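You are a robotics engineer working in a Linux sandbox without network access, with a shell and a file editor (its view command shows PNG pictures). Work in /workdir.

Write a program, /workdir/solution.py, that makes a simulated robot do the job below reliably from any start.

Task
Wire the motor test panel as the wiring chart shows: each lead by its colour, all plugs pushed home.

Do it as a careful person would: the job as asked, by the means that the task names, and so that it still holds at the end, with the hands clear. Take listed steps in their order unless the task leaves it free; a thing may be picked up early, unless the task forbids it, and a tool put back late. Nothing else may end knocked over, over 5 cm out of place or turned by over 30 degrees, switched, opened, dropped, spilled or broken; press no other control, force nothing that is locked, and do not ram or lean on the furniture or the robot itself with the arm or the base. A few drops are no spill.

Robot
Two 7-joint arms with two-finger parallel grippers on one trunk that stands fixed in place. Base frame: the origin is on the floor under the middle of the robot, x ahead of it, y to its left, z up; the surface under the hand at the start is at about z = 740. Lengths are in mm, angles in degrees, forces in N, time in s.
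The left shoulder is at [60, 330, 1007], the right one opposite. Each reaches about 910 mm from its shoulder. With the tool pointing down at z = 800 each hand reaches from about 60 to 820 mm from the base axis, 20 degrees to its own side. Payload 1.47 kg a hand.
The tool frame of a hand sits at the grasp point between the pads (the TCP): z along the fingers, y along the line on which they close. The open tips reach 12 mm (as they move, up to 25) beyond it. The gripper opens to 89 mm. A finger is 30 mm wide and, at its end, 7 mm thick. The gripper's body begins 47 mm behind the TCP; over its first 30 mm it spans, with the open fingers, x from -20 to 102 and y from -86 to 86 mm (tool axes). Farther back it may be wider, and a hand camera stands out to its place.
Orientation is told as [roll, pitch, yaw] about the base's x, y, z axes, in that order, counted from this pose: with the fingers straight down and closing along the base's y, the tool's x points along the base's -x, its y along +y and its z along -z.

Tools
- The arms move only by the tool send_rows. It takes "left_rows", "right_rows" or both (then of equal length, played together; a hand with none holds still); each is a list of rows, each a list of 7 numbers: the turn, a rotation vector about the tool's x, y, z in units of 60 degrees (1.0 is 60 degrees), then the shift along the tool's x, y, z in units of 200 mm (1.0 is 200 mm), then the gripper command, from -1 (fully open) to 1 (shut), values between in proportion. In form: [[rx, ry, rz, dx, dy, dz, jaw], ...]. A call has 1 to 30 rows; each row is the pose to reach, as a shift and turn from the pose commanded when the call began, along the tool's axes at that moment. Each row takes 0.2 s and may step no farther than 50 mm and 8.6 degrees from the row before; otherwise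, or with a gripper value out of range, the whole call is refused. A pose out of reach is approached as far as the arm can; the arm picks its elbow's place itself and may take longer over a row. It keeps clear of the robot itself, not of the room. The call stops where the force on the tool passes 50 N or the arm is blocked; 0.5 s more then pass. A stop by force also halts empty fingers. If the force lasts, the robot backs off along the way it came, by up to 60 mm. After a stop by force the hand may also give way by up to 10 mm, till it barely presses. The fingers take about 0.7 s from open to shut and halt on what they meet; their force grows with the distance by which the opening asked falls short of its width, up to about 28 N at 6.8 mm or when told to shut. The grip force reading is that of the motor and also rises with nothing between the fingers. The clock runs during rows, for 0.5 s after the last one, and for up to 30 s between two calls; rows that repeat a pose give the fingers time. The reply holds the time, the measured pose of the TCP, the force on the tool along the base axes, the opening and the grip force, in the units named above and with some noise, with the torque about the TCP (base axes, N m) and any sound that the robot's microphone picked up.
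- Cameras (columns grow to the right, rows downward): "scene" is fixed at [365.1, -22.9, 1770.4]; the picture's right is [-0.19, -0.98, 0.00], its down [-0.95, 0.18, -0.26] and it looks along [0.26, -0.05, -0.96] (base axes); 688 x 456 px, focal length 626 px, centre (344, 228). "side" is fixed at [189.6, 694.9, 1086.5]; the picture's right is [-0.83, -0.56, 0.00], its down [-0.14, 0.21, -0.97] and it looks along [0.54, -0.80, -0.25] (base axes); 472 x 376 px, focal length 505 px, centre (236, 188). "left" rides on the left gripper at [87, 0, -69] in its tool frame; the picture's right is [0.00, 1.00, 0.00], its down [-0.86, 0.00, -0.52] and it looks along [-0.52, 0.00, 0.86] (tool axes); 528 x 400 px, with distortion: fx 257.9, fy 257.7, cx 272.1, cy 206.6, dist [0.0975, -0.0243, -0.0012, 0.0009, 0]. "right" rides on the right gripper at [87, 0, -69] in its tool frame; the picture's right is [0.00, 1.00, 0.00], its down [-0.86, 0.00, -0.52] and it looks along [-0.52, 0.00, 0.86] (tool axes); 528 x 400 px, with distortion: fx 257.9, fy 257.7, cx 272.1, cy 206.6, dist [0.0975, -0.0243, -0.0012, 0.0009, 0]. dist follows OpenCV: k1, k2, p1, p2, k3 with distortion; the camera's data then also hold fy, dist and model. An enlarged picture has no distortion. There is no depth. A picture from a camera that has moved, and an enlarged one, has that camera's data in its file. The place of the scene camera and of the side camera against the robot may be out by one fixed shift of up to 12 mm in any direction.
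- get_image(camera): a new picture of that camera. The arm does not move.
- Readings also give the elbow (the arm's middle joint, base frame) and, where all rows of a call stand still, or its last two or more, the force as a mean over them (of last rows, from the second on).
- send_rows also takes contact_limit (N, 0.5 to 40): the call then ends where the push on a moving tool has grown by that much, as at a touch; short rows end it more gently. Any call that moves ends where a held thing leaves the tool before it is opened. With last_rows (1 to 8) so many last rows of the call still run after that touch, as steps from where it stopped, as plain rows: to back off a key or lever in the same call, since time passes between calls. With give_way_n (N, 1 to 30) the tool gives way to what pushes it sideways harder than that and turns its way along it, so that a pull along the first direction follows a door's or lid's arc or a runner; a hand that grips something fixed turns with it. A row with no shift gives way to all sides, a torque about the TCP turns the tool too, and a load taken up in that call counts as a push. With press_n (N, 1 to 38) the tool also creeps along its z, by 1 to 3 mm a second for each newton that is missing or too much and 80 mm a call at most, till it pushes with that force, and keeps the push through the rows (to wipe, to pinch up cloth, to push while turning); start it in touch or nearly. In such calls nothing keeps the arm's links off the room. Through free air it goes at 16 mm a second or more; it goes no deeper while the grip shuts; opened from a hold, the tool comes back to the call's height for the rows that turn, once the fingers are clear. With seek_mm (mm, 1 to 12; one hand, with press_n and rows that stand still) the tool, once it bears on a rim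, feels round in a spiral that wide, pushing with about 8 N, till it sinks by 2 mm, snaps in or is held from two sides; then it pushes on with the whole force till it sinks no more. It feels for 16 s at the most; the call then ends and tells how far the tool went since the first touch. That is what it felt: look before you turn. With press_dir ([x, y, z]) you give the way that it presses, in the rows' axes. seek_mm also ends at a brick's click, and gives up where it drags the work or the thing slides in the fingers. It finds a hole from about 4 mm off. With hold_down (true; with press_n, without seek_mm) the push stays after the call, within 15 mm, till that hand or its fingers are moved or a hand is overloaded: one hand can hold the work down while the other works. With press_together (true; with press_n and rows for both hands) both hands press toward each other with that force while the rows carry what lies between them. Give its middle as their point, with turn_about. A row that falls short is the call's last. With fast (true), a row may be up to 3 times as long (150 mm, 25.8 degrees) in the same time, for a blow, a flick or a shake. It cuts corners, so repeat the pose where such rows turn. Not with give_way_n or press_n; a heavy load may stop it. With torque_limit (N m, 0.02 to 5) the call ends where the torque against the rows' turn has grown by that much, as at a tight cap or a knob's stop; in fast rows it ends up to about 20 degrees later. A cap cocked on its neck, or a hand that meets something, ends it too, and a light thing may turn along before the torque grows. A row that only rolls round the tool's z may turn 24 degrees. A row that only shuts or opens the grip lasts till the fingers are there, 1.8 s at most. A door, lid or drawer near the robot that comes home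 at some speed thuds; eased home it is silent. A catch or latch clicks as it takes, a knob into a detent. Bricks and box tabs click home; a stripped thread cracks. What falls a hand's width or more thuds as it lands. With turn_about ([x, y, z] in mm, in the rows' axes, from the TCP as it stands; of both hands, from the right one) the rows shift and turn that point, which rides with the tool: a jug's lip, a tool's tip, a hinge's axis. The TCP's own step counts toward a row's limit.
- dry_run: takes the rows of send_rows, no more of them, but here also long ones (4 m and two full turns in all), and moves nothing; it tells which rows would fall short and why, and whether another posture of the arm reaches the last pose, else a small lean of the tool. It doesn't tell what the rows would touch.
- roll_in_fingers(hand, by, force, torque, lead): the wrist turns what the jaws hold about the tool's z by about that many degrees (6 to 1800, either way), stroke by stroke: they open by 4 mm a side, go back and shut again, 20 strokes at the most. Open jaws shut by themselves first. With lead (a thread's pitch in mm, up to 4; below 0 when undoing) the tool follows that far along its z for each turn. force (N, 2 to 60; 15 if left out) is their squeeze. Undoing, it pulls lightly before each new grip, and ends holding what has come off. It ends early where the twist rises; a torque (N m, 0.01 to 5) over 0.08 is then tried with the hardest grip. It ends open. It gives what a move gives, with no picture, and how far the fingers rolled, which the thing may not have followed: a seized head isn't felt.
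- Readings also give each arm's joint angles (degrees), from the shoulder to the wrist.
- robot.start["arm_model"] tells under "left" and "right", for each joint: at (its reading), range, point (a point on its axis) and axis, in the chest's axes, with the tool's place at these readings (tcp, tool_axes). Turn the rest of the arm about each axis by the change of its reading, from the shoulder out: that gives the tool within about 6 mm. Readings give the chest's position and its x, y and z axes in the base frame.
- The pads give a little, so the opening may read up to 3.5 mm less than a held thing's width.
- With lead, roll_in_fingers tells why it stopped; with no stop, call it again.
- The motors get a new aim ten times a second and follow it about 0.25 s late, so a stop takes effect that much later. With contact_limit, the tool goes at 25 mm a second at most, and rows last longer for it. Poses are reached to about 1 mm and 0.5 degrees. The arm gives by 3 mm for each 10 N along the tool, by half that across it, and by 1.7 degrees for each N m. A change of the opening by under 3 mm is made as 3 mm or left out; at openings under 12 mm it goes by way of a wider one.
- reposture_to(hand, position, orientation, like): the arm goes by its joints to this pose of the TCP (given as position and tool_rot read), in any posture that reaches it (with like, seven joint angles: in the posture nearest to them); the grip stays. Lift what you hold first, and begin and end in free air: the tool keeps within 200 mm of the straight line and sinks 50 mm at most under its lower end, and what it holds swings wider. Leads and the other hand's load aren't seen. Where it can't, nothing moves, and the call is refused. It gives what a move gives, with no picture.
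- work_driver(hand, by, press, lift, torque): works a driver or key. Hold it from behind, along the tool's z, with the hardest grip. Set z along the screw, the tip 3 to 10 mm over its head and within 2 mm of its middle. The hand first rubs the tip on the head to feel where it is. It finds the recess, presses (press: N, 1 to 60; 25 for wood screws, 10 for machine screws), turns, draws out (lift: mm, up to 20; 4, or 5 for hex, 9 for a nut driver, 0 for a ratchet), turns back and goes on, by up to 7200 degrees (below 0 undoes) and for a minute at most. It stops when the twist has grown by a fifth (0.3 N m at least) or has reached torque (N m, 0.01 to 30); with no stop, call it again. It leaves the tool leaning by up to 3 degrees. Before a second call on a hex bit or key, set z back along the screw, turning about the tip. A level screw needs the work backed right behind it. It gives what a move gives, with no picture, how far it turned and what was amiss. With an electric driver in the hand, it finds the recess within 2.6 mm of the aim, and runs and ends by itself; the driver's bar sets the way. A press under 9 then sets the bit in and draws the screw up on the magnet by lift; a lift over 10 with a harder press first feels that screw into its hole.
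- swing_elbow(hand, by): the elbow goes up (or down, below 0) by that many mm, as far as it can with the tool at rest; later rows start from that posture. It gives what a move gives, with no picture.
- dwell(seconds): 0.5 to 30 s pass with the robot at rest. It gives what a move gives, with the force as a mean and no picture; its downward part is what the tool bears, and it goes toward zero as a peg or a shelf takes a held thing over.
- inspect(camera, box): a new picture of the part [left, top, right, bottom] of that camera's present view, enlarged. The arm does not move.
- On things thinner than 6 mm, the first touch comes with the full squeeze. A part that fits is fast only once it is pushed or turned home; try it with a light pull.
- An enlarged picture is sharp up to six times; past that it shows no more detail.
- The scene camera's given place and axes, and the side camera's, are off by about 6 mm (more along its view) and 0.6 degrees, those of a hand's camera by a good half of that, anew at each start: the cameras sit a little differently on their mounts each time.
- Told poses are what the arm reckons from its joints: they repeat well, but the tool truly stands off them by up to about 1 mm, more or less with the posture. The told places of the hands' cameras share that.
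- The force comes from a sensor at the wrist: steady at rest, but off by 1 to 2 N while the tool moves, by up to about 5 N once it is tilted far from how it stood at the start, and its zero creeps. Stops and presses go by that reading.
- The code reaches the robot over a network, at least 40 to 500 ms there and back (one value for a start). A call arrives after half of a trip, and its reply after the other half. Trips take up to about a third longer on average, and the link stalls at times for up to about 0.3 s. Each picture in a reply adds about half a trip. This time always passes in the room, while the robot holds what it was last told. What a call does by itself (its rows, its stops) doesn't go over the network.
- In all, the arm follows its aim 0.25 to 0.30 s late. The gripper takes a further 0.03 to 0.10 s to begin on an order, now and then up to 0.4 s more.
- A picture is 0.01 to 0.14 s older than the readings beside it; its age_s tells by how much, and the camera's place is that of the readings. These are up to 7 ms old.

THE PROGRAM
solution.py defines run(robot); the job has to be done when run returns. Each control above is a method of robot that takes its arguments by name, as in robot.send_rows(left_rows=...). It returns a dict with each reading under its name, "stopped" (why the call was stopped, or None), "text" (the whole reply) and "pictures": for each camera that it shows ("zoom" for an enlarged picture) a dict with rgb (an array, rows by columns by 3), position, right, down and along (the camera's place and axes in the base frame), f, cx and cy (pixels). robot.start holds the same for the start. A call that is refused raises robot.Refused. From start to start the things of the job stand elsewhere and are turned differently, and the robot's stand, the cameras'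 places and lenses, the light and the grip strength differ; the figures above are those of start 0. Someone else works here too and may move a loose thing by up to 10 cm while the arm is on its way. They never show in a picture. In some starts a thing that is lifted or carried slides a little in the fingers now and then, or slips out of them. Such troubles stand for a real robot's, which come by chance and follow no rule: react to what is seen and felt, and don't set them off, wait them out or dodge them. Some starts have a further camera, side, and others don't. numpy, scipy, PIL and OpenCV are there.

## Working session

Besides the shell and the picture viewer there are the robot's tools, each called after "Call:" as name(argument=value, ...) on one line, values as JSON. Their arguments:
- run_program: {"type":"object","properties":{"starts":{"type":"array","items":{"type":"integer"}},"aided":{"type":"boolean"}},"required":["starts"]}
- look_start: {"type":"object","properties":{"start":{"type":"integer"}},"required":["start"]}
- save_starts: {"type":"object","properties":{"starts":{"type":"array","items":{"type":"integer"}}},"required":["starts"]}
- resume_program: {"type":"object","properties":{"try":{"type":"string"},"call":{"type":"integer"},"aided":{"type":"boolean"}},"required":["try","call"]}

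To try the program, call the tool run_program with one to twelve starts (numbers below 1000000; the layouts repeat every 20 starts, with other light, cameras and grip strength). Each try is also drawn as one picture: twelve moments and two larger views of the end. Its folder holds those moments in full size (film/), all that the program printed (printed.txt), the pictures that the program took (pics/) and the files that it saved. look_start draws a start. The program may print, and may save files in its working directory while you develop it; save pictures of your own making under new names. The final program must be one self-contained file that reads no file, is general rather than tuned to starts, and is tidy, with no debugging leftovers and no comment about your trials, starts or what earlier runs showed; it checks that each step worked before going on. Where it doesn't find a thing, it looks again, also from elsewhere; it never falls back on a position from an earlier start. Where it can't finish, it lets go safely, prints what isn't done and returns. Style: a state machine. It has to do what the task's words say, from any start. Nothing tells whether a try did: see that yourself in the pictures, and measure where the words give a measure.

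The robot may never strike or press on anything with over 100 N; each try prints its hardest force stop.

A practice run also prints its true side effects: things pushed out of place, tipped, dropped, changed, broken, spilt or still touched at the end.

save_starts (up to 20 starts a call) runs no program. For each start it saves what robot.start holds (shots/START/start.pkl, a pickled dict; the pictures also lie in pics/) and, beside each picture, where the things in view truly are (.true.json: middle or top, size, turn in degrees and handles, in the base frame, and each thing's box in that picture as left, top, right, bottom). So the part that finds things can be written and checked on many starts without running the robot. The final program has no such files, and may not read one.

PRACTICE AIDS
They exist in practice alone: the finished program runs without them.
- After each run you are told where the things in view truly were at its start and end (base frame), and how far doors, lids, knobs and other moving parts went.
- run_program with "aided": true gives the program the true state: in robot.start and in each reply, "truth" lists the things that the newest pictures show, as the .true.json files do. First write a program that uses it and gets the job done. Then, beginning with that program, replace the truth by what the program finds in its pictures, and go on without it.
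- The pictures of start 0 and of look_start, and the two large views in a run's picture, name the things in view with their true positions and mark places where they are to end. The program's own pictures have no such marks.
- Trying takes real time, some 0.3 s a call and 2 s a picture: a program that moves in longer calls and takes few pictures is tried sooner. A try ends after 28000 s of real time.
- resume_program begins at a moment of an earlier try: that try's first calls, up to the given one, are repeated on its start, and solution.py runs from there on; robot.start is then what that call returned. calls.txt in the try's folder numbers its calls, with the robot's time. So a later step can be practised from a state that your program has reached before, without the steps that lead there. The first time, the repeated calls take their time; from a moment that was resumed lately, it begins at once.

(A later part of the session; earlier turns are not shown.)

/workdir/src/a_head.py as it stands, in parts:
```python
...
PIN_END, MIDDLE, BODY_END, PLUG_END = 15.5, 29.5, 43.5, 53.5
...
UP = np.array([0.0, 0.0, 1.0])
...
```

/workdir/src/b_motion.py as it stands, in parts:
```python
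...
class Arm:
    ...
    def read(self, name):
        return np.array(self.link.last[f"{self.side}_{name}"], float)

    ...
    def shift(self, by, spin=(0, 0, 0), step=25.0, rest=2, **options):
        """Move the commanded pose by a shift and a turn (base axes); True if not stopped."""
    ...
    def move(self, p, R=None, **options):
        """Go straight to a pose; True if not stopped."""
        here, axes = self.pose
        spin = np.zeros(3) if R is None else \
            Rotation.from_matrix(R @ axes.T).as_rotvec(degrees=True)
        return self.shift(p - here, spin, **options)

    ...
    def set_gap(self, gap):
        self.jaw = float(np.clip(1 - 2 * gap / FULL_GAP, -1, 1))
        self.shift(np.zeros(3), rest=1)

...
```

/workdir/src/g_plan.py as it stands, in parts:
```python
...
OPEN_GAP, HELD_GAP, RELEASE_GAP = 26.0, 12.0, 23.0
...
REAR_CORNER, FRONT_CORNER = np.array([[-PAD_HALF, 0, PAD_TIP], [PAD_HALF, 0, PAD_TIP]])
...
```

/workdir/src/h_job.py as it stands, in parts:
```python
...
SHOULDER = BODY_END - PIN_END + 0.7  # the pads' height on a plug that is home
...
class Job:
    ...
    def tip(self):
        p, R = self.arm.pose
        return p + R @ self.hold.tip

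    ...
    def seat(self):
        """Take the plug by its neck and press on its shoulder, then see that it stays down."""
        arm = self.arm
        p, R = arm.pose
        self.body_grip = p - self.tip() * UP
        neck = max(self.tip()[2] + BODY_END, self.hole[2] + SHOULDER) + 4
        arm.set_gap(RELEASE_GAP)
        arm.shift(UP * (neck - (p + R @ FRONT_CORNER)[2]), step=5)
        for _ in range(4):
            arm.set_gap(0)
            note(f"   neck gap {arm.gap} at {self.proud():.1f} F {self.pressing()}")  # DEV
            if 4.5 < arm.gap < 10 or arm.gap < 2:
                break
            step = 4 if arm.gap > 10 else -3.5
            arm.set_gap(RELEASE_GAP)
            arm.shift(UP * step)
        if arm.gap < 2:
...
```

Call:
run_program(starts=[0,1,2,3,4,5,7,9,12,13], aided=true)

```text
start 0: the program ran to its end; ended at 2531 s after 1442 calls; force stops 0; side effects: none; picture: runs/018_start0/film.png
truly, at the start (base frame, mm): red lead middle [609.0, -195.0, 750.0]; red plug middle [498.0, -177.0, 746.0], turned -90.0 degrees; red plug middle [498.0, -220.0, 746.0], turned -90.0 degrees; yellow lead middle [553.0, 120.0, 743.0]; yellow plug middle [474.0, 112.0, 746.0], turned -114.0 degrees; yellow plug middle [456.0, 73.0, 746.0], turned -114.0 degrees; blue lead middle [785.0, -288.0, 743.0]; blue plug middle [684.0, -234.0, 746.0], turned -107.0 degrees; blue plug middle [671.0, -275.0, 746.0], turned -107.0 degrees; green lead middle [710.0, -423.0, 743.0]; green plug middle [601.0, -389.0, 746.0], turned -96.0 degrees; green plug middle [596.0, -432.0, 746.0], turned -96.0 degrees; black lead middle [738.0, 336.0, 743.0]; black plug middle [630.0, 299.0, 746.0], turned -60.0 degrees; black plug middle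 [651.0, 262.0, 746.0], turned -60.0 degrees
truly, at the end (base frame, mm): red lead middle [674.0, -104.0, 820.0]; red plug middle [590.0, -59.0, 801.0], turned 113.0 degrees; red plug middle [690.0, -51.0, 801.0], turned -115.0 degrees; yellow lead middle [633.0, 7.0, 821.0]; yellow plug middle [690.0, 85.0, 797.0], turned -114.0 degrees; yellow plug middle [590.0, -101.0, 801.0], turned -26.0 degrees; blue lead middle [669.0, -11.0, 820.0]; blue plug middle [690.0, 43.0, 800.0], turned -125.0 degrees; blue plug middle [690.0, -103.0, 800.0], turned 37.0 degrees; green lead middle [624.0, -49.0, 834.0]; green plug middle [590.0, 41.0, 800.0], turned -98.0 degrees; green plug middle [690.0, -145.0, 800.0], turned 39.0 degrees; black lead middle [664.0, 26.0, 809.0]; black plug middle [690.0, -9.0, 800.0], turned -91.0 degrees; black plug middle [590.0, -1.0, 800.0], turned -41.0 degrees
Not done: the red lead is not plugged into FUSE IN.

start 1: the program ran to its end; ended at 2598 s after 1359 calls; force stops 0; side effects: none; picture: runs/018_start1/film.png
truly, at the start (base frame, mm): red lead middle [462.0, -313.0, 743.0]; red plug middle [368.0, -245.0, 746.0], turned -114.0 degrees; red plug middle [353.0, -286.0, 746.0], turned -115.0 degrees; yellow lead middle [462.0, 75.0, 747.0]; yellow plug middle [398.0, 59.0, 746.0], turned -118.0 degrees; yellow plug middle [378.0, 21.0, 746.0], turned -118.0 degrees; blue lead middle [667.0, -254.0, 743.0]; blue plug middle [552.0, -257.0, 746.0], turned -78.0 degrees; blue plug middle [562.0, -299.0, 746.0], turned -77.0 degrees; green lead middle [539.0, -320.0, 744.0]; green plug middle [428.0, -345.0, 746.0], turned -65.0 degrees; green plug middle [447.0, -391.0, 746.0], turned -58.0 degrees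; black lead middle [528.0, 115.0, 743.0]; black plug middle [429.0, 172.0, 746.0], turned -109.0 degrees; black plug middle [415.0, 131.0, 746.0], turned -109.0 degrees; red scrap tray middle [562.0, 405.0, 755.0], turned -90.0 degrees
truly, at the end (base frame, mm): red lead middle [549.0, -117.0, 805.0]; red plug middle [490.0, -109.0, 800.0], turned 132.0 degrees; red plug middle [590.0, -101.0, 798.0], turned 82.0 degrees; yellow lead middle [540.0, -38.0, 838.0]; yellow plug middle [590.0, 35.0, 800.0], turned -127.0 degrees; yellow plug middle [490.0, -151.0, 800.0], turned 130.0 degrees; blue lead middle [484.0, -29.0, 798.0]; blue plug middle [357.0, 90.0, 746.0], turned -74.0 degrees; blue plug middle [590.0, -152.0, 802.0], turned 50.0 degrees; green lead middle [515.0, -109.0, 845.0]; green plug middle [590.0, -195.0, 798.0], turned 41.0 degrees; green plug middle [490.0, -9.0, 798.0], turned 61.0 degrees; black lead middle [530.0, -109.0, 829.0]; black plug middle [490.0, -51.0, 801.0], turned 175.0 degrees; black plug middle [590.0, -59.0, 796.0], turned -118.0 degrees; melted brown coupler middle [472.0, 430.0, 747.0], turned -90.0 degrees
Not done: the blue lead is not plugged into METER IN.
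Not done: the blue lead is not plugged into LAMP OUT.

start 2: the program ran to its end; ended at 2970 s after 1464 calls; force stops 0; side effects: none; picture: runs/018_start2/film.png
truly, at the start (base frame, mm): red lead middle [560.0, -197.0, 743.0]; red plug middle [445.0, -201.0, 746.0], turned -77.0 degrees; red plug middle [455.0, -243.0, 746.0], turned -77.0 degrees; yellow lead middle [634.0, 257.0, 743.0]; yellow plug middle [522.0, 283.0, 746.0], turned -93.0 degrees; yellow plug middle [521.0, 240.0, 746.0], turned -93.0 degrees; blue lead middle [489.0, -98.0, 743.0]; blue plug middle [373.0, -85.0, 746.0], turned -67.0 degrees; blue plug middle [389.0, -125.0, 746.0], turned -67.0 degrees; green lead middle [684.0, -273.0, 743.0]; green plug middle [580.0, -320.0, 746.0], turned -55.0 degrees; green plug middle [605.0, -355.0, 746.0], turned -55.0 degrees; black lead middle [556.0, 340.0, 743.0]; black plug middle [476.0, 422.0, 746.0], turned -125.0 degrees; black plug middle [451.0, 387.0, 746.0], turned -125.0 degrees
truly, at the end (base frame, mm): red lead middle [534.0, 101.0, 817.0]; red plug middle [490.0, 41.0, 801.0], turned 91.0 degrees; red plug middle [590.0, 49.0, 799.0], turned -67.0 degrees; yellow lead middle [550.0, 108.0, 819.0]; yellow plug middle [590.0, 185.0, 799.0], turned -98.0 degrees; yellow plug middle [490.0, -1.0, 800.0], turned -34.0 degrees; blue lead middle [567.0, 58.0, 820.0]; blue plug middle [590.0, 143.0, 797.0], turned 84.0 degrees; blue plug middle [590.0, -3.0, 797.0], turned 23.0 degrees; green lead middle [553.0, 25.0, 825.0]; green plug middle [490.0, 142.0, 796.0], turned 157.0 degrees; green plug middle [590.0, -45.0, 800.0], turned -39.0 degrees; black lead middle [532.0, 43.0, 819.0]; black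 plug middle [490.0, 99.0, 799.0], turned 165.0 degrees; black plug middle [590.0, 91.0, 800.0], turned -125.0 degrees; melted brown coupler middle [472.0, 580.0, 747.0], turned -90.0 degrees

start 3: the program ran to its end; ended at 1918 s after 1062 calls; force stops 0; side effects: none; picture: runs/018_start3/film.png
truly, at the start (base frame, mm): red lead middle [499.0, -288.0, 743.0]; red plug middle [399.0, -233.0, 746.0], turned -108.0 degrees; red plug middle [386.0, -274.0, 746.0], turned -109.0 degrees; yellow lead middle [654.0, 213.0, 752.0]; yellow plug middle [578.0, 226.0, 746.0], turned -116.0 degrees; yellow plug middle [559.0, 187.0, 746.0], turned -116.0 degrees; blue lead middle [449.0, -113.0, 743.0]; blue plug middle [380.0, -34.0, 746.0], turned -85.0 degrees; blue plug middle [384.0, -77.0, 746.0], turned -85.0 degrees; green lead middle [636.0, -368.0, 743.0]; green plug middle [535.0, -306.0, 746.0], turned -113.0 degrees; green plug middle [524.0, -356.0, 746.0], turned -108.0 degrees; black lead middle [491.0, 359.0, 743.0]; black plug middle [381.0, 326.0, 746.0], turned -62.0 degrees; black plug middle [401.0, 288.0, 746.0], turned -62.0 degrees
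truly, at the end (base frame, mm): red lead middle [566.0, -54.0, 818.0]; red plug middle [590.0, -1.0, 801.0], turned -127.0 degrees; red plug middle [490.0, -9.0, 800.0], turned 20.0 degrees; yellow lead middle [556.0, 64.0, 824.0]; yellow plug middle [590.0, 135.0, 800.0], turned -172.0 degrees; yellow plug middle [490.0, -51.0, 796.0], turned 67.0 degrees; blue lead middle [579.0, -7.0, 838.0]; blue plug middle [590.0, 93.0, 800.0], turned 86.0 degrees; blue plug middle [590.0, -53.0, 800.0], turned -22.0 degrees; green lead middle [519.0, -9.0, 841.0]; green plug middle [590.0, -95.0, 800.0], turned 39.0 degrees; green plug middle [490.0, 91.0, 800.0], turned 37.0 degrees; black lead middle [549.0, -8.0, 843.0]; black plug middle [490.0, 49.0, 800.0], turned -71.0 degrees; black plug middle [590.0, 41.0, 797.0], turned -40.0 degrees; melted brown coupler middle [472.0, 530.0, 747.0], turned -90.0 degrees

start 4: the program ran to its end; ended at 2716 s after 1501 calls; force stops 0; side effects: green patch lead in is still touched; picture: runs/018_start4/film.png
truly, at the start (base frame, mm): red lead middle [543.0, -299.0, 744.0]; red plug middle [460.0, -217.0, 746.0], turned -99.0 degrees; red plug middle [453.0, -260.0, 746.0], turned -100.0 degrees; yellow lead middle [672.0, 115.0, 744.0]; yellow plug middle [653.0, 136.0, 746.0], turned -86.0 degrees; yellow plug middle [656.0, 93.0, 746.0], turned -87.0 degrees; blue lead middle [758.0, -271.0, 743.0]; blue plug middle [645.0, -251.0, 746.0], turned -89.0 degrees; blue plug middle [646.0, -294.0, 746.0], turned -89.0 degrees; green lead middle [613.0, -356.0, 743.0]; green plug middle [499.0, -365.0, 746.0], turned -75.0 degrees; green plug middle [510.0, -406.0, 746.0], turned -75.0 degrees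; black lead middle [631.0, 197.0, 743.0]; black plug middle [529.0, 249.0, 746.0], turned -106.0 degrees; black plug middle [517.0, 208.0, 746.0], turned -106.0 degrees
truly, at the end (base frame, mm): red lead middle [610.0, -158.0, 822.0]; red plug middle [540.0, -109.0, 799.0], turned 113.0 degrees; red plug middle [640.0, -101.0, 800.0], turned -113.0 degrees; yellow lead middle [593.0, -72.0, 834.0]; yellow plug middle [540.0, -151.0, 796.0], turned -24.0 degrees; yellow plug middle [640.0, 35.0, 796.0], turned 36.0 degrees; blue lead middle [606.0, -69.0, 818.0]; blue plug middle [640.0, -7.0, 800.0], turned -144.0 degrees; blue plug middle [640.0, -153.0, 800.0], turned 38.0 degrees; green lead middle [460.0, -213.0, 889.0]; green plug middle [566.0, -127.0, 790.0], turned 45.0 degrees; green plug middle [364.0, -348.0, 995.0], turned -39.0 degrees; black lead middle [548.0, -24.0, 800.0]; black plug middle [482.0, 111.0, 748.0], turned -102.0 degrees; black plug middle [640.0, -59.0, 801.0], turned 178.0 degrees; melted brown coupler middle [522.0, 430.0, 747.0], turned -90.0 degrees
too many calls

start 5: the program ran to its end; ended at 2839 s after 1505 calls; force stops 0; side effects: none; picture: runs/018_start5/film.png
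truly, at the start (base frame, mm): red lead middle [681.0, -256.0, 743.0]; red plug middle [569.0, -225.0, 746.0], turned -86.0 degrees; red plug middle [572.0, -268.0, 746.0], turned -86.0 degrees; yellow lead middle [565.0, 260.0, 743.0]; yellow plug middle [452.0, 249.0, 746.0], turned -73.0 degrees; yellow plug middle [464.0, 207.0, 746.0], turned -73.0 degrees; blue lead middle [494.0, -168.0, 743.0]; blue plug middle [411.0, -88.0, 746.0], turned -115.0 degrees; blue plug middle [393.0, -127.0, 746.0], turned -115.0 degrees; green lead middle [684.0, -348.0, 743.0]; green plug middle [573.0, -322.0, 746.0], turned -93.0 degrees; green plug middle [571.0, -365.0, 746.0], turned -93.0 degrees; black lead middle [477.0, 238.0, 744.0]; black plug middle [369.0, 203.0, 746.0], turned -60.0 degrees; black plug middle [390.0, 166.0, 746.0], turned -60.0 degrees; wiring chart middle [785.0, -29.0, 873.0], turned -91.0 degrees
truly, at the end (base frame, mm): red lead middle [561.0, -59.0, 817.0]; red plug middle [490.0, -9.0, 799.0], turned 112.0 degrees; red plug middle [590.0, -1.0, 800.0], turned -115.0 degrees; yellow lead middle [530.0, 51.0, 843.0]; yellow plug middle [590.0, 135.0, 800.0], turned -99.0 degrees; yellow plug middle [490.0, -51.0, 800.0], turned -34.0 degrees; blue lead middle [623.0, 25.0, 820.0]; blue plug middle [590.0, 93.0, 800.0], turned -113.0 degrees; blue plug middle [590.0, -53.0, 797.0], turned 53.0 degrees; green lead middle [459.0, -105.0, 835.0]; green plug middle [310.0, -107.0, 746.0], turned 132.0 degrees; green plug middle [590.0, -95.0, 802.0], turned -27.0 degrees; black lead middle [494.0, 75.0, 834.0]; black plug middle [590.0, 41.0, 796.0], turned 107.0 degrees; black plug middle [490.0, 49.0, 798.0], turned 106.0 degrees;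 melted brown coupler middle [472.0, 530.0, 747.0], turned -90.0 degrees
too many calls

start 7: the program ran to its end; ended at 2086 s after 1201 calls; force stops 1, the hardest at 50 N; side effects: none; picture: runs/018_start7/film.png
truly, at the start (base frame, mm): red lead middle [605.0, -280.0, 743.0]; red plug middle [511.0, -214.0, 746.0], turned -114.0 degrees; red plug middle [493.0, -254.0, 746.0], turned -114.0 degrees; yellow lead middle [702.0, 309.0, 743.0]; yellow plug middle [590.0, 286.0, 746.0], turned -67.0 degrees; yellow plug middle [606.0, 246.0, 746.0], turned -67.0 degrees; blue lead middle [548.0, -66.0, 743.0]; blue plug middle [471.0, -1.0, 746.0], turned -71.0 degrees; blue plug middle [484.0, -42.0, 746.0], turned -71.0 degrees; green lead middle [708.0, -310.0, 743.0]; green plug middle [597.0, -280.0, 746.0], turned -94.0 degrees; green plug middle [594.0, -322.0, 746.0], turned -95.0 degrees; black lead middle [607.0, 428.0, 743.0]; black plug middle [497.0, 396.0, 746.0], turned -63.0 degrees; black plug middle [517.0, 358.0, 746.0], turned -63.0 degrees; melted brown coupler middle [572.0, 580.0, 747.0], turned -90.0 degrees
truly, at the end (base frame, mm): red lead middle [659.0, 6.0, 815.0]; red plug middle [690.0, 49.0, 800.0], turned -99.0 degrees; red plug middle [590.0, 41.0, 800.0], turned 35.0 degrees; yellow lead middle [619.0, 112.0, 878.0]; yellow plug middle [590.0, -1.0, 800.0], turned -6.0 degrees; yellow plug middle [690.0, 185.0, 798.0], turned 69.0 degrees; blue lead middle [686.0, 40.0, 818.0]; blue plug middle [690.0, 143.0, 800.0], turned 53.0 degrees; blue plug middle [690.0, -3.0, 800.0], turned -21.0 degrees; green lead middle [670.0, 66.0, 834.0]; green plug middle [690.0, -45.0, 800.0], turned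 -9.0 degrees; green plug middle [590.0, 141.0, 797.0], turned 84.0 degrees; black lead middle [670.0, 82.0, 817.0]; black plug middle [590.0, 99.0, 799.0], turned -66.0 degrees; black plug middle [690.0, 91.0, 800.0], turned -33.0 degrees

start 9: the program ran to its end; ended at 2924 s after 1503 calls; force stops 0; side effects: black patch lead out is still touched; picture: runs/018_start9/film.png
truly, at the start (base frame, mm): red lead middle [540.0, -189.0, 743.0]; red plug middle [442.0, -141.0, 746.0], turned -105.0 degrees; red plug middle [430.0, -182.0, 746.0], turned -105.0 degrees; yellow lead middle [515.0, 195.0, 743.0]; yellow plug middle [404.0, 214.0, 746.0], turned -93.0 degrees; yellow plug middle [402.0, 172.0, 746.0], turned -93.0 degrees; blue lead middle [722.0, -236.0, 743.0]; blue plug middle [624.0, -176.0, 746.0], turned -111.0 degrees; blue plug middle [609.0, -216.0, 746.0], turned -111.0 degrees; green lead middle [694.0, -350.0, 743.0]; green plug middle [581.0, -329.0, 746.0], turned -90.0 degrees; green plug middle [581.0, -372.0, 746.0], turned -90.0 degrees; black lead middle [601.0, 199.0, 743.0]; black plug middle [499.0, 241.0, 746.0], turned -109.0 degrees; black plug middle [485.0, 200.0, 746.0], turned -109.0 degrees; melted brown coupler middle [522.0, 530.0, 747.0], turned -90.0 degrees
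truly, at the end (base frame, mm): red lead middle [610.0, -21.0, 803.0]; red plug middle [540.0, -9.0, 800.0], turned -147.0 degrees; red plug middle [640.0, -1.0, 796.0], turned 67.0 degrees; yellow lead middle [599.0, 31.0, 827.0]; yellow plug middle [640.0, 135.0, 800.0], turned -159.0 degrees; yellow plug middle [540.0, -51.0, 796.0], turned -19.0 degrees; blue lead middle [602.0, 14.0, 837.0]; blue plug middle [640.0, 93.0, 801.0], turned -85.0 degrees; blue plug middle [640.0, -53.0, 800.0], turned 54.0 degrees; green lead middle [608.0, -23.0, 831.0]; green plug middle [640.0, -95.0, 800.0], turned -24.0 degrees; green plug middle [540.0, 91.0, 800.0], turned 141.0 degrees; black lead middle [507.0, -1.0, 808.0]; black plug middle [360.0, -68.0, 791.0], turned -121.0 degrees; black plug middle [640.0, 41.0, 801.0], turned -145.0 degrees; melted brown coupler middle [522.0, 530.0, 747.0], turned -90.0 degrees
too many calls

start 12: the program ran to its end; ended at 2704 s after 1508 calls; force stops 0; side effects: none; picture: runs/018_start12/film.png
truly, at the start (base frame, mm): red lead middle [463.0, -257.0, 743.0]; red plug middle [357.0, -302.0, 746.0], turned -56.0 degrees; red plug middle [381.0, -337.0, 746.0], turned -56.0 degrees; yellow lead middle [697.0, 151.0, 743.0]; yellow plug middle [603.0, 179.0, 746.0], turned -121.0 degrees; yellow plug middle [581.0, 142.0, 746.0], turned -121.0 degrees; blue lead middle [486.0, -208.0, 744.0]; blue plug middle [397.0, -135.0, 746.0], turned -116.0 degrees; blue plug middle [378.0, -174.0, 746.0], turned -116.0 degrees; green lead middle [680.0, -391.0, 743.0]; green plug middle [569.0, -418.0, 746.0], turned -65.0 degrees; green plug middle [587.0, -457.0, 746.0], turned -65.0 degrees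; black lead middle [517.0, 161.0, 743.0]; black plug middle [444.0, 152.0, 746.0], turned -118.0 degrees; black plug middle [417.0, 123.0, 746.0], turned -127.0 degrees
truly, at the end (base frame, mm): red lead middle [533.0, -7.0, 821.0]; red plug middle [490.0, -59.0, 796.0], turned 76.0 degrees; red plug middle [590.0, -51.0, 796.0], turned 130.0 degrees; yellow lead middle [531.0, 8.0, 820.0]; yellow plug middle [590.0, 85.0, 800.0], turned 171.0 degrees; yellow plug middle [490.0, -101.0, 800.0], turned 100.0 degrees; blue lead middle [500.0, -61.0, 794.0]; blue plug middle [590.0, -103.0, 800.0], turned 54.0 degrees; blue plug middle [421.0, -172.0, 746.0], turned 153.0 degrees; green lead middle [512.0, -65.0, 838.0]; green plug middle [590.0, -145.0, 798.0], turned 41.0 degrees; green plug middle [490.0, 41.0, 800.0], turned 106.0 degrees; black lead middle [566.0, 45.0, 833.0]; black plug middle [490.0, -1.0, 800.0], turned -66.0 degrees; black plug middle [590.0, -9.0, 800.0], turned -149.0 degrees; melted brown coupler middle [472.0, 480.0, 747.0], turned -90.0 degrees
too many calls

start 13: the program ran to its end; ended at 2230 s after 1308 calls; force stops 0; side effects: none; picture: runs/018_start13/film.png
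truly, at the start (base frame, mm): red lead middle [504.0, -247.0, 743.0]; red plug middle [388.0, -258.0, 746.0], turned -55.0 degrees; red plug middle [412.0, -293.0, 746.0], turned -55.0 degrees; yellow lead middle [610.0, 234.0, 743.0]; yellow plug middle [498.0, 258.0, 746.0], turned -91.0 degrees; yellow plug middle [497.0, 215.0, 746.0], turned -91.0 degrees; blue lead middle [641.0, -192.0, 745.0]; blue plug middle [550.0, -174.0, 746.0], turned -98.0 degrees; blue plug middle [544.0, -217.0, 746.0], turned -98.0 degrees; green lead middle [682.0, -423.0, 743.0]; green plug middle [573.0, -385.0, 746.0], turned -98.0 degrees; green plug middle [567.0, -428.0, 746.0], turned -98.0 degrees; black lead middle [704.0, 247.0, 744.0]; black plug middle [600.0, 274.0, 746.0], turned -90.0 degrees; black plug middle [585.0, 234.0, 746.0], turned -90.0 degrees; red scrap tray middle [562.0, 505.0, 755.0], turned -90.0 degrees
truly, at the end (base frame, mm): red lead middle [523.0, 48.0, 812.0]; red plug middle [590.0, -1.0, 796.0], turned 53.0 degrees; red plug middle [490.0, -9.0, 800.0], turned 155.0 degrees; yellow lead middle [524.0, 59.0, 817.0]; yellow plug middle [589.0, 135.0, 800.0], turned -86.0 degrees; yellow plug middle [490.0, -51.0, 796.0], turned -21.0 degrees; blue lead middle [558.0, 22.0, 820.0]; blue plug middle [590.0, -53.0, 796.0], turned 40.0 degrees; blue plug middle [590.0, 94.0, 800.0], turned 95.0 degrees; green lead middle [509.0, -17.0, 821.0]; green plug middle [590.0, -95.0, 800.0], turned 55.0 degrees; green plug middle [490.0, 91.0, 800.0], turned -38.0 degrees; black lead middle [519.0, 35.0, 821.0]; black plug middle [490.0, 49.0, 801.0], turned 6.0 degrees; black plug middle [590.0, 41.0, 796.0], turned -157.0 degrees; melted brown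 coupler middle [472.0, 530.0, 747.0], turned -90.0 degrees
```

```bash
cd /workdir && grep -E "final|released|seat:|neck|\*|push " runs/018_start3/notes.txt | cut -c1-170
```

```text
   push 11.6 F [-1.4 -0.9 16.7]
   neck gap 2.4 at 5.7 F [0.5 0.6 0.3]
   neck gap 2.4 at 2.8 F [0.5 0.2 0.2]
   neck gap 2.9 at -0.6 F [0.7 0.5 0.3]
   neck gap 5.5 at -4.4 F [0.8 0.8 0.3]
   seat: pressed -4.4 F [0.8 0.8 0.3] eased -4.4 gap 5.5
   released at [589.8  -0.9 796.1] h-180 p-90 err [ 0.8  0.1 -3.9] tilt 1
   push 12.0 F [-1.8 -1.2  7.7]
   neck gap 2.4 at 7.8 F [ 0.  -0.1  0.1]
   neck gap 2.9 at 4.4 F [0.3 0.  0. ]
   neck gap 2.4 at 1.2 F [ 0.  -0.   0.3]
   neck gap 2.9 at -1.8 F [0.1 0.  0.7]
   seat: pressed -6.2 F [ 0.1 -0.1 -0. ] eased -6.2 gap 22.9
   released at [489.7  -9.3 796.4] h-180 p-90 err [-0.3 -0.3 -3.6] tilt 0
   push 12.0 F [-2.9  2.5 16.8]
   neck gap 2.9 at 5.4 F [ 0.3 -0.5  0.2]
   neck gap 2.4 at 1.5 F [ 0.5 -1.  -0. ]
   neck gap 2.4 at -1.8 F [-0.  -0.5 -0.1]
   neck gap 2.9 at -4.8 F [ 0.8 -0.8  0. ]
   seat: pressed -8.3 F [ 0.  -0.   0.1] eased -8.3 gap 22.9
   released at [490.   49.5 795.4] h-180 p-90 err [ 0.  -0.5 -4.6] tilt 1
   push 14.2 F [-0.8  0.2 14.5]
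   neck gap 2.4 at 2.3 F [ 0.5 -0.1  0.1]
   neck gap 2.4 at -0.8 F [ 0.6 -0.3  0.6]
   neck gap 2.4 at -4.8 F [ 1.5 -0.8  0.7]
   neck gap 5.3 at -8.4 F [ 2.1 -0.5  0.4]
   seat: pressed -8.4 F [ 2.1 -0.5  0.4] eased -8.4 gap 5.3
   released at [590.7  41.5 795.9] h-180 p-90 err [ 1.7  0.5 -1.1] tilt 1
   push 11.6 F [-2.4  1.1 16.9]
   neck gap 2.4 at 5.5 F [ 0.2 -0.2 -0.2]
   neck gap 2.4 at 2.6 F [ 0.7  0.1 -0.2]
   neck gap 2.4 at -1.5 F [ 0.3  0.1 -0.1]
   neck gap 2.4 at -4.2 F [ 0.2 -0.4 -0.2]
   seat: pressed -8.5 F [-0.1 -0.1  0.1] eased -8.5 gap 22.9
   released at [589.7 -53.  796. ] h-180 p-90 err [-0.3 -1.  -4. ] tilt 1
   push 11.8 F [-0.7 -0.4 15. ]
   neck gap 2.4 at 6.5 F [0.5 0.3 0. ]
   neck gap 2.4 at 3.2 F [0.4 0.4 0.3]
   neck gap 2.9 at 0.0 F [0.4 0.2 0.2]
   neck gap 5.5 at -3.7 F [0.5 0.5 0.2]
   seat: pressed -4.2 F [-1.  -0.4 16.5] eased -4.0 gap 5.5
   released at [589.6  93.1 796.8] h-180 p-90 err [ 0.6  0.1 -3.2] tilt 1
   push 11.9 F [-2.5  1.9 15.2]
   neck gap 2.9 at 6.1 F [ 0.1 -0.1  0. ]
   neck gap 2.4 at 2.5 F [ 0.1 -0.5 -0.1]
   neck gap 2.9 at -0.4 F [1.1 0.1 0.9]
   neck gap 5.9 at -4.5 F [ 1.4 -0.3  0.2]
   seat: pressed -4.5 F [ 1.4 -0.3  0.2] eased -4.5 gap 5.9
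   released at [589.9 135.  795.6] h-180 p-90 err [ 0.9 -0.  -4.4] tilt 1
   push 12.1 F [-1.9  1.7 11.6]
   neck gap 2.4 at 4.9 F [ 1.1 -1.1  0.9]
   neck gap 2.4 at 1.8 F [ 0.8 -1.   0.5]
   neck gap 5.3 at -1.5 F [ 0.9 -1.2  0.4]
      * 824 heard: snap
   seat: pressed -6.1 F [0.4 0.8 9.9] eased -5.7 gap 4.8
   released at [489.9 -51.1 795.1] h-180 p-90 err [-0.1 -0.1 -0.9] tilt 1
   push 11.9 F [-1.4 -1.  10.8]
   neck gap 2.4 at 6.5 F [ 0.1 -0.  -0. ]
   neck gap 2.4 at 2.7 F [ 0.1 -0.1  0.1]
   neck gap 2.4 at -0.5 F [0.1 0.1 0.2]
   neck gap 2.4 at -4.0 F [ 0.1 -0.   0.3]
   seat: pressed -7.2 F [ 0.1 -0.1  0.2] eased -7.2 gap 23.1
   released at [589.6 -95.  796.8] h-180 p-90 err [-0.4 -0.  -3.2] tilt 1
   push 12.2 F [-2.1 -1.7 17. ]
   neck gap 2.4 at 4.9 F [0.6 0.4 0. ]
   neck gap 2.4 at 1.9 F [0.6 0.4 0.1]
   neck gap 2.4 at -1.7 F [0.9 0.6 0.1]
   neck gap 2.9 at -4.6 F [1.2 1.7 0.3]
   seat: pressed -9.3 F [ 0.1  0.2 -0.1] eased -9.3 gap 22.9
   released at [489.8  91.1 795.6] h-180 p-90 err [-0.2  0.1 -4.4] tilt 1
   final red SUPPLY OUT at [589.7  -1.  795.7] h-180 p-90 err [-0.3 -0.  -5.3] tilt 0
   final red FUSE IN at [489.7  -8.9 795.7] h-180 p-90 err [-0.3  0.1 -4.3] tilt 0
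   final black SUPPLY IN at [589.8  41.  795.7] h-180 p-90 err [-0.2 -0.  -1.3] tilt 0
   final black MOTOR OUT at [489.8  49.1 795.7] h-180 p-90 err [-0.2  0.1 -4.3] tilt 0
   final blue METER IN at [589.7 -53.  795.7] h-180 p-90 err [-0.3 -0.  -4.3] tilt 0
   final blue LAMP OUT at [589.8  93.  795.7] h-180 p-90 err [-0.2 -0.  -4.3] tilt 0
   final yellow LAMP IN at [589.9 135.  795.7] h-180 p-90 err [-0.1 -0.  -4.3] tilt 0
   final yellow FUSE OUT at [489.7 -50.9 795.7] h-180 p-90 err [-0.3  0.1 -0.3] tilt 0
   final green METER OUT at [589.6 -95.  795.7] h-180 p-90 err [-0.4 -0.  -4.3] tilt 0
   final green MOTOR IN at [489.8  91.1 795.7] h-180 p-90 err [-0.2  0.1 -4.3] tilt 1
```

```bash
cd /workdir && python3 - <<'EOF'
s=open('src/h_job.py').read()
s=s.replace("""        neck = max(self.tip()[2] + BODY_END, self.hole[2] + SHOULDER) + 4
        arm.set_gap(RELEASE_GAP)
        arm.shift(UP * (neck - (p + R @ FRONT_CORNER)[2]), step=5)
""","""        neck = self.tip() + UP * (BODY_END + 4.5)
        arm.set_gap(RELEASE_GAP)
        arm.move(neck - R @ FRONT_CORNER, step=5)
""")
open('src/h_job.py','w').write(s)
EOF
cat > nt.py <<'EOF'
import sys,re
# compact story of a run
for run in sys.argv[1:]:
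    print('=====',run); out=[]
    for l in open(f'/workdir/runs/{run}/notes.txt'):
        l=l.rstrip()
        if l.startswith('--'):
            m=re.match(r'-- (\d+)s #(\d+) (\w+) (\w+)',l); st=m[3]
            if st in('FIND',): out.append(f'\n#{m[2]} {m[4]}:')
            elif st in('PULL','PUT_BACK','LET_GO','LAY','CHECK','RESEAT'): out.append(f'{st}#{m[2]}')
        elif l.startswith('   plan'):
            m=re.match(r"   plan (\w)\w+ Grasp\(angle=(\d+), station=([\d.]+), flipped=(\w)\w+, gap=([\d.]+).*?cost ([\d.]+) \(([\d.]+)\) \[(.*?)\] (\S+) -> (.*)",l)
            p=[round(float(x)) for x in m[8].split()]
            rest=re.sub(r'array\(\[ *([-\d]+)\.\d* *, *([-\d]+)\.\d* *,[^\]]*\]\)',r'\1,\2',m[10]).replace('None','').strip()
            out.append(f"{m[1]} a{m[2]}{'/'+m[3] if m[2]=='90' else ''}{'f' if m[4]=='T' else ''} c{m[6]}({m[7]}) {p} h{m[9]} {rest};")
        elif l.startswith('   refit'):
            w=l.split()
            if float(w[1])<0.6 or 'flat False' in l: out.append(f"refit {w[1]}{' notflat' if 'flat False' in l else ''};")
        elif l.startswith('   down'):
            if float(l.split()[4])>1.5: out.append('short '+l.split()[4])
        elif l.startswith('   gap'):
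            if not 11<float(l.split()[1])<12.3: out.append(l.strip())
        elif l.startswith('   hold'):
            if float(l.split()[1])<0.5: out.append('hold '+l.split()[1])
        elif l.startswith('   probe'):
            t='p('+','.join(l.split()[1:3]).rstrip(':')+')'
            if t!='p(0,0)' and t not in out[-1:]: out.append(t)
        elif l.startswith('   seat'): out.append('seat '+re.search(r'eased (\S+)',l)[1])
        elif l.startswith('   released'): out.append('OK '+re.search(r'err \[.*?(\S+) *\]',l)[1])
        elif l.startswith('   spot'):
            if float(l.split()[3])<0.55: out.append('x')
        elif l.startswith('      *'):
            if 'snap' not in l or 'pop' in l: out.append('*'+l[8:60]+'*')
        elif l.startswith('   collar'):
            if 'False' in l or abs(float(l.split()[4]))>2: out.append('collar '+l.split()[4])
        elif l.startswith('   stir'):
            if 'False' in l: out.append('stirstop')
        elif l.startswith('   final'):
            e=re.search(r'err \[(.*?)\]',l); e=[float(x) for x in e[1].split()] if e else [99]
            if max(map(abs,e))>2: out.append('\nFINAL '+' '.join(l.split()[1:4])+str(e))
        elif l.startswith(('   travel','   withdraw','   no ','   carry None','   enter','   REF','   err')): out.append('['+l.strip()[:75]+']')
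    print(' '.join(out))
EOF
python3 nt.py 018_start0 018_start1 018_start2 018_start3 | grep -v ^FINAL | sed 's/seat \S* OK \S*/OK/'
```

```text
===== 018_start0

#44 red: r a35 c3.1(1.2) [500, -219, 748] h180 SUPPLY OUT (516,-353, -120); p(2.6,0) OK 
#118 red: r a55 c1.8(0.0) [618, -255, 748] h-133 FUSE IN; refit 0.86 notflat; r a90/29.5 c4.5(0.0) [619, -255, 748] h-133 ('LAY', 536,-269, -135) FUSE IN; LAY#145 LET_GO#151 
#155 red: r a35 c0.8(0.0) [537, -256, 747] h-139 FUSE IN; refit 0.86 notflat; r a90/29.5 c4.7(0.0) [538, -254, 750] h-139 ('LAY', 475,-239, -158) FUSE IN; LAY#179 LET_GO#185 
#189 red: r a35 c1.1(0.0) [501, -225, 747] h-153 FUSE IN; refit 0.86 notflat; r a90/29.5 c4.3(0.0) [501, -224, 749] h-153 ('LAY', 536,-269, -135) FUSE IN; refit 0.85 notflat; LAY#213 LET_GO#219 
#223 red: r a35 c0.8(0.0) [539, -267, 747] h-138 FUSE IN; refit 0.86 notflat; 
#235 red: 
#235 black: l a90/29.5 c7.3(1.3) [655, 264, 747] h-150 ('LAY', 535,210, -158) MOTOR OUT (529,344, 100); LAY#257 LET_GO#263 
#267 black: l a45 c3.6(1.3) [536, 211, 747] h-170 MOTOR OUT (470,328, 110); refit 0.80 notflat; l a90/29.5 c5.9(1.3) [535, 211, 749] h-169 ('LAY', 445,180, -158) MOTOR OUT (415,302, 120); LAY#293 LET_GO#299 
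#303 black: l a35 c2.7(1.0) [446, 180, 747] h-172 MOTOR OUT (470,328, 110); OK 
#373 black: l a35 c1.1(0.0) [550, 230, 747] h117 SUPPLY IN; hold 0.45 collar -3.5 collar -2.2 p(2.6,0) LET_GO#438 
#441 black: x x x x x x x x x x x x x x x x x x x x x x x x l a90/8 c8.3(0.0) [687, -34, 790] h146 ('LAY', 625,240, 90) SUPPLY IN; refit 0.79 notflat; hold 0.49 LAY#515 LET_GO#521 
#525 black: l a35 c0.2(0.0) [604, 210, 746] h60 SUPPLY IN; gap 12.5 OK 
#591 blue: r a90/29.5 c11.8(4.5) [674, -274, 747] h163 ('LAY', 626,-299, 112) LAMP OUT (515,-259, -120); LAY#612 LET_GO#619 
#623 blue: r a55 c5.5(2.9) [623, -296, 747] h130 METER IN (362,-222, -160); p(2.6,0) OK 
#698 blue: l a55 c2.3(0.0) [478, -144, 747] h-143 LAMP OUT; refit 0.86 notflat; l a90/29.5 c6.2(0.0) [479, -143, 753] h-143 ('LAY', 415,-149, -135) LAMP OUT; refit 0.86 notflat; LAY#726 LET_GO#732 
#736 blue: l a35 c2.6(0.0) [423, -145, 747] h-152 LAMP OUT; OK 
#801 yellow: r a55 c2.6(1.2) [460, 72, 747] h156 FUSE OUT (470,228, 110); OK 
#871 yellow: l a35 c0.7(0.0) [517, 119, 747] h84 LAMP IN; OK 
#936 green: r a90/29.5 c8.5(1.7) [604, -388, 746] h174 ('LAY', 566,-329, 135) MOTOR IN (365,-226, -130); LAY#959 LET_GO#966 
#970 green: r a45 c6.3(2.8) [565, -330, 746] h157 METER OUT (362,-264, -160); refit 0.80 notflat; r a90/29.5 c8.6(2.3) [566, -331, 747] h157 ('LAY', 476,-269, 158) METER OUT (362,-264, -160); gap 9.5 LET_GO#995 
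#998 green: r a45 c5.3(2.3) [566, -328, 747] h157 METER OUT (346,-205, -170); refit 0.80 notflat; r a90/40 c8.3(2.2) [567, -329, 747] h157 ('LAY', 506,-269, 135) METER OUT (362,-264, -160); gap 8.8 LET_GO#1021 
#1024 green: r a45 c6.4(3.3) [568, -326, 747] h158 METER OUT (346,-205, -170); refit 0.80 notflat; r a90/19 c8.0(2.1) [569, -327, 747] h157 ('LAY', 506,-269, 135) METER OUT (346,-205, -170); LAY#1050 LET_GO#1056 
#1060 green: 
#1060 red: r a90/29.5 c6.7(0.0) [561, -244, 746] h-147 ('LAY', 475,-209, 180) FUSE IN; LAY#1081 LET_GO#1087 
#1091 red: r a55 c2.6(0.0) [488, -202, 748] h-159 FUSE IN; LET_GO#1144 
#1147 red: x x x 
#1201 green: r a35 c3.5(2.2) [546, -448, 747] h-146 METER OUT (346,-205, -170); OK 
#1268 green: r a45 c2.7(0.0) [426, -159, 747] h-164 MOTOR IN; OK 
#1336 red: x x x x CHECK#1390 
===== 018_start1

#45 red: r a35 c2.7(1.2) [370, -246, 746] h156 FUSE IN (316,-412, -120); OK 
#112 red: r a35 c1.0(0.0) [310, -328, 746] h-127 SUPPLY OUT; OK 
#171 black: x l a35 c3.9(1.1) [432, 170, 746] h161 MOTOR OUT (314,251, 120); OK 
#241 black: r a35 c0.7(0.0) [342, 119, 746] h105 SUPPLY IN; OK 
#306 blue: r a55 c5.3(2.3) [559, -299, 746] h-166 METER IN (262,-273, -160); p(2.6,0) p(-2.6,0) p(1.3,2) p(-1.3,-2) p(-1.3,2) p(1.3,-2) p(5.2,0) LET_GO#423 
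#426 blue: r a55 c3.8(1.8) [373, -205, 746] h-131 METER IN (262,-273, -160); refit 0.86 notflat; r a90/29.5 c6.7(1.9) [372, -205, 748] h-130 ('LAY', 316,-200, -135) METER IN (262,-273, -160); refit 0.86 notflat; LAY#454 LET_GO#460 
#465 blue: r a45 c3.8(2.3) [365, -158, 746] h-138 METER IN (246,-214, -170); refit 0.84 notflat; r a90/29.5 c7.2(2.4) [365, -157, 748] h-138 ('LAY', 315,-140, -135) METER IN (246,-214, -170); LAY#493 LET_GO#500 
#504 blue: r a35 c3.6(1.9) [320, -141, 747] h-157 METER IN (262,-273, -160); refit 0.85 notflat; l a90/29.5 c7.5(1.9) [320, -140, 750] h-157 ('LAY', 316,-200, -135) METER IN (262,-273, -160); LAY#530 LET_GO#536 
#541 blue: 
#541 yellow: r a45 c3.1(1.4) [396, 56, 746] h157 LAMP IN (245,-26, -170); OK 
#611 yellow: l a55 c1.8(0.0) [417, -16, 746] h-107 FUSE OUT; OK 
#677 green: r a35 c3.0(1.9) [411, -328, 746] h-152 METER OUT (246,-256, -170); OK 
#742 green: l a90/29.5 c5.7(0.0) [365, -201, 746] h-148 ('LAY', 346,-260, 180) MOTOR IN; LAY#763 LET_GO#770 
#774 green: r a35 c1.7(0.0) [376, -248, 746] h-165 MOTOR IN; OK 
#837 blue: x x l a90/29.5 c12.4(2.8) [359, -163, 746] h-139 ('LAY', 315,-140, -135) METER IN (262,-273, -160); LAY#860 LET_GO#866 
#870 blue: r a45 c9.8(3.2) [323, -140, 747] h-158 LAMP OUT (261,111, 160); *895 heard: thud* [travel stopped 9 33 stopped in row 2 (right hand): the force on the tool ch] PUT_BACK#898 LET_GO#898 
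#901 blue: l a90/29.5 c11.5(3.4) [280, -128, 746] h165 ('LAY', 285,-80, 158) METER IN (262,-273, -160); refit 0.85 notflat; LAY#922 LET_GO#928 
#932 blue: x r a35 c7.2(3.2) [281, -86, 746] h145 METER IN (262,-273, -160); [travel stopped 5 33 stopped in row 4 (right hand): the force on the tool ch] PUT_BACK#961 LET_GO#965 
#970 blue: r a45 c9.7(3.1) [280, -90, 747] h129 LAMP OUT (261,111, 160); [travel stopped 5 33 stopped in row 5 (right hand): the force on the tool ch] PUT_BACK#995 LET_GO#997 
#1002 blue: r a90/29.5 c14.2(6.7) [279, -90, 746] h128 ('LAY', 315,-20, 112) METER IN (246,-214, -170); LAY#1020 LET_GO#1027 
#1031 blue: r a35 c8.8(3.0) [306, -20, 746] h93 LAMP OUT (261,111, 160); gap 12.6 [travel stopped 5 33 stopped in row 6 (right hand): the force on the tool ch] PUT_BACK#1057 LET_GO#1059 
#1064 blue: 
#1064 blue: r a35 c8.6(4.1) [305, -18, 746] h91 METER IN (262,-273, -160); [travel stopped 5 33 stopped in row 7 (right hand): the force on the tool ch] PUT_BACK#1092 LET_GO#1095 
#1100 blue: r a45 c10.8(3.6) [305, -18, 746] h84 LAMP OUT (321,217, 140); [travel stopped 5 33 stopped in row 5 (right hand): the force on the tool ch] PUT_BACK#1126 LET_GO#1128 
#1133 blue: x r a90/29.5 c13.0(5.2) [304, -16, 746] h84 ('LAY', 375,9, 68) METER IN (246,-214, -170); LAY#1152 LET_GO#1163 
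#1167 blue: x r a35 c10.5(5.8) [372, 11, 747] h46 METER IN (262,-273, -160); *1192 heard: thud* [travel stopped 9 33 stopped in row 2 (right hand): the held thing left the ] PUT_BACK#1195 LET_GO#1195 
#1198 blue: x x l a35 c9.0(3.8) [345, 44, 746] h-143 LAMP OUT (321,217, 140); gap 12.6 [travel stopped 5 33 stopped in row 3 (left hand): the force on the tool cha] PUT_BACK#1229 LET_GO#1232 
#1237 blue: x x l a45 c10.2(3.5) [345, 43, 747] h-137 LAMP OUT (286,167, 150); [travel stopped 5 33 stopped in row 3 (left hand): the force on the tool cha] PUT_BACK#1264 LET_GO#1267 
#1272 blue: x r a90/29.5 c13.6(5.4) [346, 43, 747] h-134 ('LAY', 345,99, 180) METER IN (288,-328, -150); LAY#1297 LET_GO#1304 
#1308 blue: CHECK#1308 
===== 018_start2

#44 red: r a35 c4.1(2.1) [457, -242, 747] h-167 SUPPLY OUT (260,-70, -160); refit 0.84 notflat; r a90/29.5 c6.7(1.1) [457, -242, 749] h-167 ('LAY', 404,-169, -158) FUSE IN (314,-261, -120); LAY#72 LET_GO#79 
#83 red: r a35 c3.1(1.7) [444, -200, 747] h-136 FUSE IN (314,-261, -120); OK 
#155 red: r a35 c0.9(0.0) [353, -110, 747] h-106 SUPPLY OUT; refit 0.86 notflat; l a90/29.5 c5.5(0.0) [353, -111, 748] h-106 ('LAY', 314,-79, -112) SUPPLY OUT; refit 0.86 notflat; LAY#184 LET_GO#190 
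#194 red: l a35 c2.0(0.0) [316, -79, 747] h-120 SUPPLY OUT; OK 
#255 black: x x x x x x x x x x x x x x l a35 c3.2(1.3) [478, 421, 746] h144 MOTOR OUT (314,402, 120); OK 
#351 black: l a35 c0.8(0.0) [346, 241, 746] h106 SUPPLY IN; OK 
#413 blue: r a35 c4.9(2.0) [391, -124, 747] h-157 METER IN (286,-177, -150); OK 
#481 blue: r a35 c2.2(0.0) [360, -76, 747] h-174 LAMP OUT; OK 
#543 yellow: l a55 c5.4(3.8) [523, 241, 747] h177 FUSE OUT (429,344, 100); p(2.6,0) p(-2.6,0) OK 
#635 yellow: l a90/29.5 c4.3(0.0) [463, 251, 749] h113 ('LAY', 404,250, 90) LAMP IN; refit 0.85 notflat; LAY#660 LET_GO#666 
#670 yellow: l a90/29.5 c4.6(0.0) [402, 249, 745] h109 ('LAY', 344,250, 112) LAMP IN; refit 0.84 notflat; LAY#688 LET_GO#694 
#698 yellow: l a35 c0.8(0.0) [354, 239, 746] h129 LAMP IN; refit 0.85 notflat; l a90/29.5 c3.9(0.0) [354, 239, 748] h129 ('LAY', 314,220, 135) LAMP IN; refit 0.84 notflat; LAY#726 LET_GO#732 
#736 yellow: l a35 c1.2(0.0) [330, 207, 747] h141 LAMP IN; refit 0.85 notflat; r a90/29.5 c4.7(0.0) [330, 207, 747] h141 ('LAY', 314,160, 135) LAMP IN; LAY#764 LET_GO#770 
#774 yellow: l a35 c1.1(0.0) [318, 161, 746] h158 LAMP IN; refit 0.81 notflat; 
#789 yellow: 
#789 green: r a55 c7.8(2.5) [607, -353, 747] h-145 METER OUT (414,-347, -120); OK 
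#859 green: l a90/29.5 c6.4(0.0) [562, -132, 748] h-134 ('LAY', 464,-199, -112) MOTOR IN; refit 0.85 notflat; LAY#881 LET_GO#887 
#891 green: l a90/29.5 c6.0(0.0) [468, -201, 747] h-134 ('LAY', 434,-169, -135) MOTOR IN; refit 0.85 notflat; LAY#912 LET_GO#918 
#922 green: l a90/29.5 c5.7(0.0) [445, -167, 746] h-146 ('LAY', 404,-139, -158) MOTOR IN; refit 0.85 notflat; LAY#943 LET_GO#949 
#953 green: l a90/29.5 c5.7(0.0) [416, -133, 747] h-152 ('LAY', 434,-169, -158) MOTOR IN; refit 0.86 notflat; LAY#974 LET_GO#980 
#984 green: l a90/29.5 c5.7(0.0) [441, -169, 746] h-146 ('LAY', 404,-139, -158) MOTOR IN; refit 0.84 notflat; LAY#1005 LET_GO#1011 
#1015 green: l a90/29.5 c5.8(0.0) [414, -133, 746] h-153 ('LAY', 434,-169, -158) MOTOR IN; refit 0.85 notflat; LAY#1036 LET_GO#1042 
#1046 green: l a90/29.5 c5.7(0.0) [439, -168, 746] h-144 ('LAY', 404,-139, -158) MOTOR IN; refit 0.85 notflat; LAY#1067 LET_GO#1073 
#1077 green: 
#1077 yellow: l a35 c1.0(0.0) [318, 161, 746] h158 LAMP IN; l a45 c0.5(0.0) [318, 161, 747] h158 LAMP IN; refit 0.85 notflat; r a90/29.5 c5.2(0.0) [318, 161, 747] h157 ('LAY', 314,100, 135) LAMP IN; refit 0.76 notflat; LAY#1110 LET_GO#1116 
#1120 yellow: l a45 c0.9(0.0) [317, 101, 747] h171 LAMP IN; OK 
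#1183 green: l a90/29.5 c5.8(0.0) [413, -135, 746] h-152 ('LAY', 434,-169, -158) MOTOR IN; refit 0.86 notflat; LAY#1207 LET_GO#1213 
#1217 green: l a90/29.5 c5.6(0.0) [439, -168, 746] h-145 ('LAY', 404,-139, -158) MOTOR IN; refit 0.85 notflat; LAY#1238 LET_GO#1244 
#1248 green: l a90/29.5 c5.7(0.0) [412, -135, 747] h-153 ('LAY', 434,-169, -158) MOTOR IN; refit 0.85 notflat; LAY#1269 LET_GO#1275 
#1279 green: l a90/29.5 c5.8(0.0) [438, -165, 746] h-144 ('LAY', 374,-139, -158) MOTOR IN; refit 0.86 notflat; LAY#1300 LET_GO#1306 
#1310 green: r a35 c2.1(0.0) [381, -130, 746] h-151 MOTOR IN; refit 0.86 notflat; l a90/29.5 c5.9(0.0) [381, -131, 748] h-152 ('LAY', 404,-169, -158) MOTOR IN; refit 0.84 notflat; LAY#1338 LET_GO#1344 
#1348 green: l a45 c2.4(0.0) [410, -166, 747] h-149 MOTOR IN; OK CHECK#1413 
===== 018_start3

#41 red: r a35 c3.6(1.3) [400, -233, 746] h162 SUPPLY OUT (321,-225, -140); OK 
#109 red: r a35 c1.8(0.0) [433, -184, 747] h-152 FUSE IN; l a45 c0.8(0.0) [434, -184, 748] h-152 FUSE IN; refit 0.85 notflat; l a90/29.5 c3.8(0.0) [434, -184, 748] h-152 ('LAY', 374,-159, -158) FUSE IN; LAY#144 LET_GO#150 
#154 red: r a35 c0.5(0.0) [382, -158, 747] h-165 FUSE IN; refit 0.86 notflat; l a90/29.5 c4.0(0.0) [384, -158, 749] h-165 ('LAY', 404,-219, -135) FUSE IN; LAY#183 LET_GO#189 
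#193 red: r a35 c0.7(0.0) [415, -210, 747] h-149 FUSE IN; OK 
#257 black: l a55 c5.0(1.5) [384, 328, 747] h-152 MOTOR OUT (315,352, 120); OK 
#325 black: l a45 c1.3(0.0) [452, 198, 747] h131 SUPPLY IN; refit 0.77 notflat; l a90/29.5 c4.2(0.0) [451, 199, 749] h131 ('LAY', 375,230, 112) SUPPLY IN; refit 0.68 notflat; LAY#352 LET_GO#358 
#362 black: x x x x x x l a45 c1.2(0.0) [377, 224, 747] h137 SUPPLY IN; OK 
#431 blue: l a55 c5.0(2.5) [386, -77, 747] h-175 METER IN (245,8, 170); OK 
#502 blue: r a45 c3.2(0.0) [415, 0, 747] h106 LAMP OUT; refit 0.84 notflat; r a90/29.5 c5.4(0.0) [416, -1, 749] h103 ('LAY', 344,-9, 135) LAMP OUT; refit 0.84 notflat; LAY#527 LET_GO#533 
#537 blue: r a35 c1.3(0.0) [351, -9, 747] h119 LAMP OUT; gap 12.3 p(2.6,0) OK 
#614 yellow: l a55 c6.4(3.0) [581, 225, 746] h154 LAMP IN (245,196, 170); refit 0.82 notflat; l a90/29.5 c8.4(2.2) [580, 224, 749] h154 ('LAY', 525,290, 135) FUSE OUT (265,217, 130); LAY#647 LET_GO#653 
#657 yellow: l a35 c4.0(2.6) [526, 289, 747] h135 LAMP IN (261,255, 160); OK 
#727 yellow: r a45 c1.9(0.0) [406, 162, 746] h147 FUSE OUT; refit 0.79 notflat; r a90/29.5 c5.6(0.0) [407, 162, 750] h147 ('LAY', 405,230, 158) FUSE OUT; LAY#754 LET_GO#760 
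#764 yellow: l a35 c2.3(0.0) [407, 228, 747] h150 FUSE OUT; OK 
#830 green: r a45 c4.2(2.7) [515, -360, 746] h-152 METER OUT (244,-155, -170); refit 0.86 notflat; r a90/29.5 c8.7(2.4) [516, -361, 749] h-151 ('LAY', 524,-190, 135) MOTOR IN (264,-176, -130); LAY#861 LET_GO#867 
#871 green: r a45 c4.0(2.3) [516, -269, 747] h-163 METER OUT (244,-155, -170); OK 
#940 green: r a45 c1.7(0.0) [334, -75, 747] h178 MOTOR IN; OK CHECK#1008 
```

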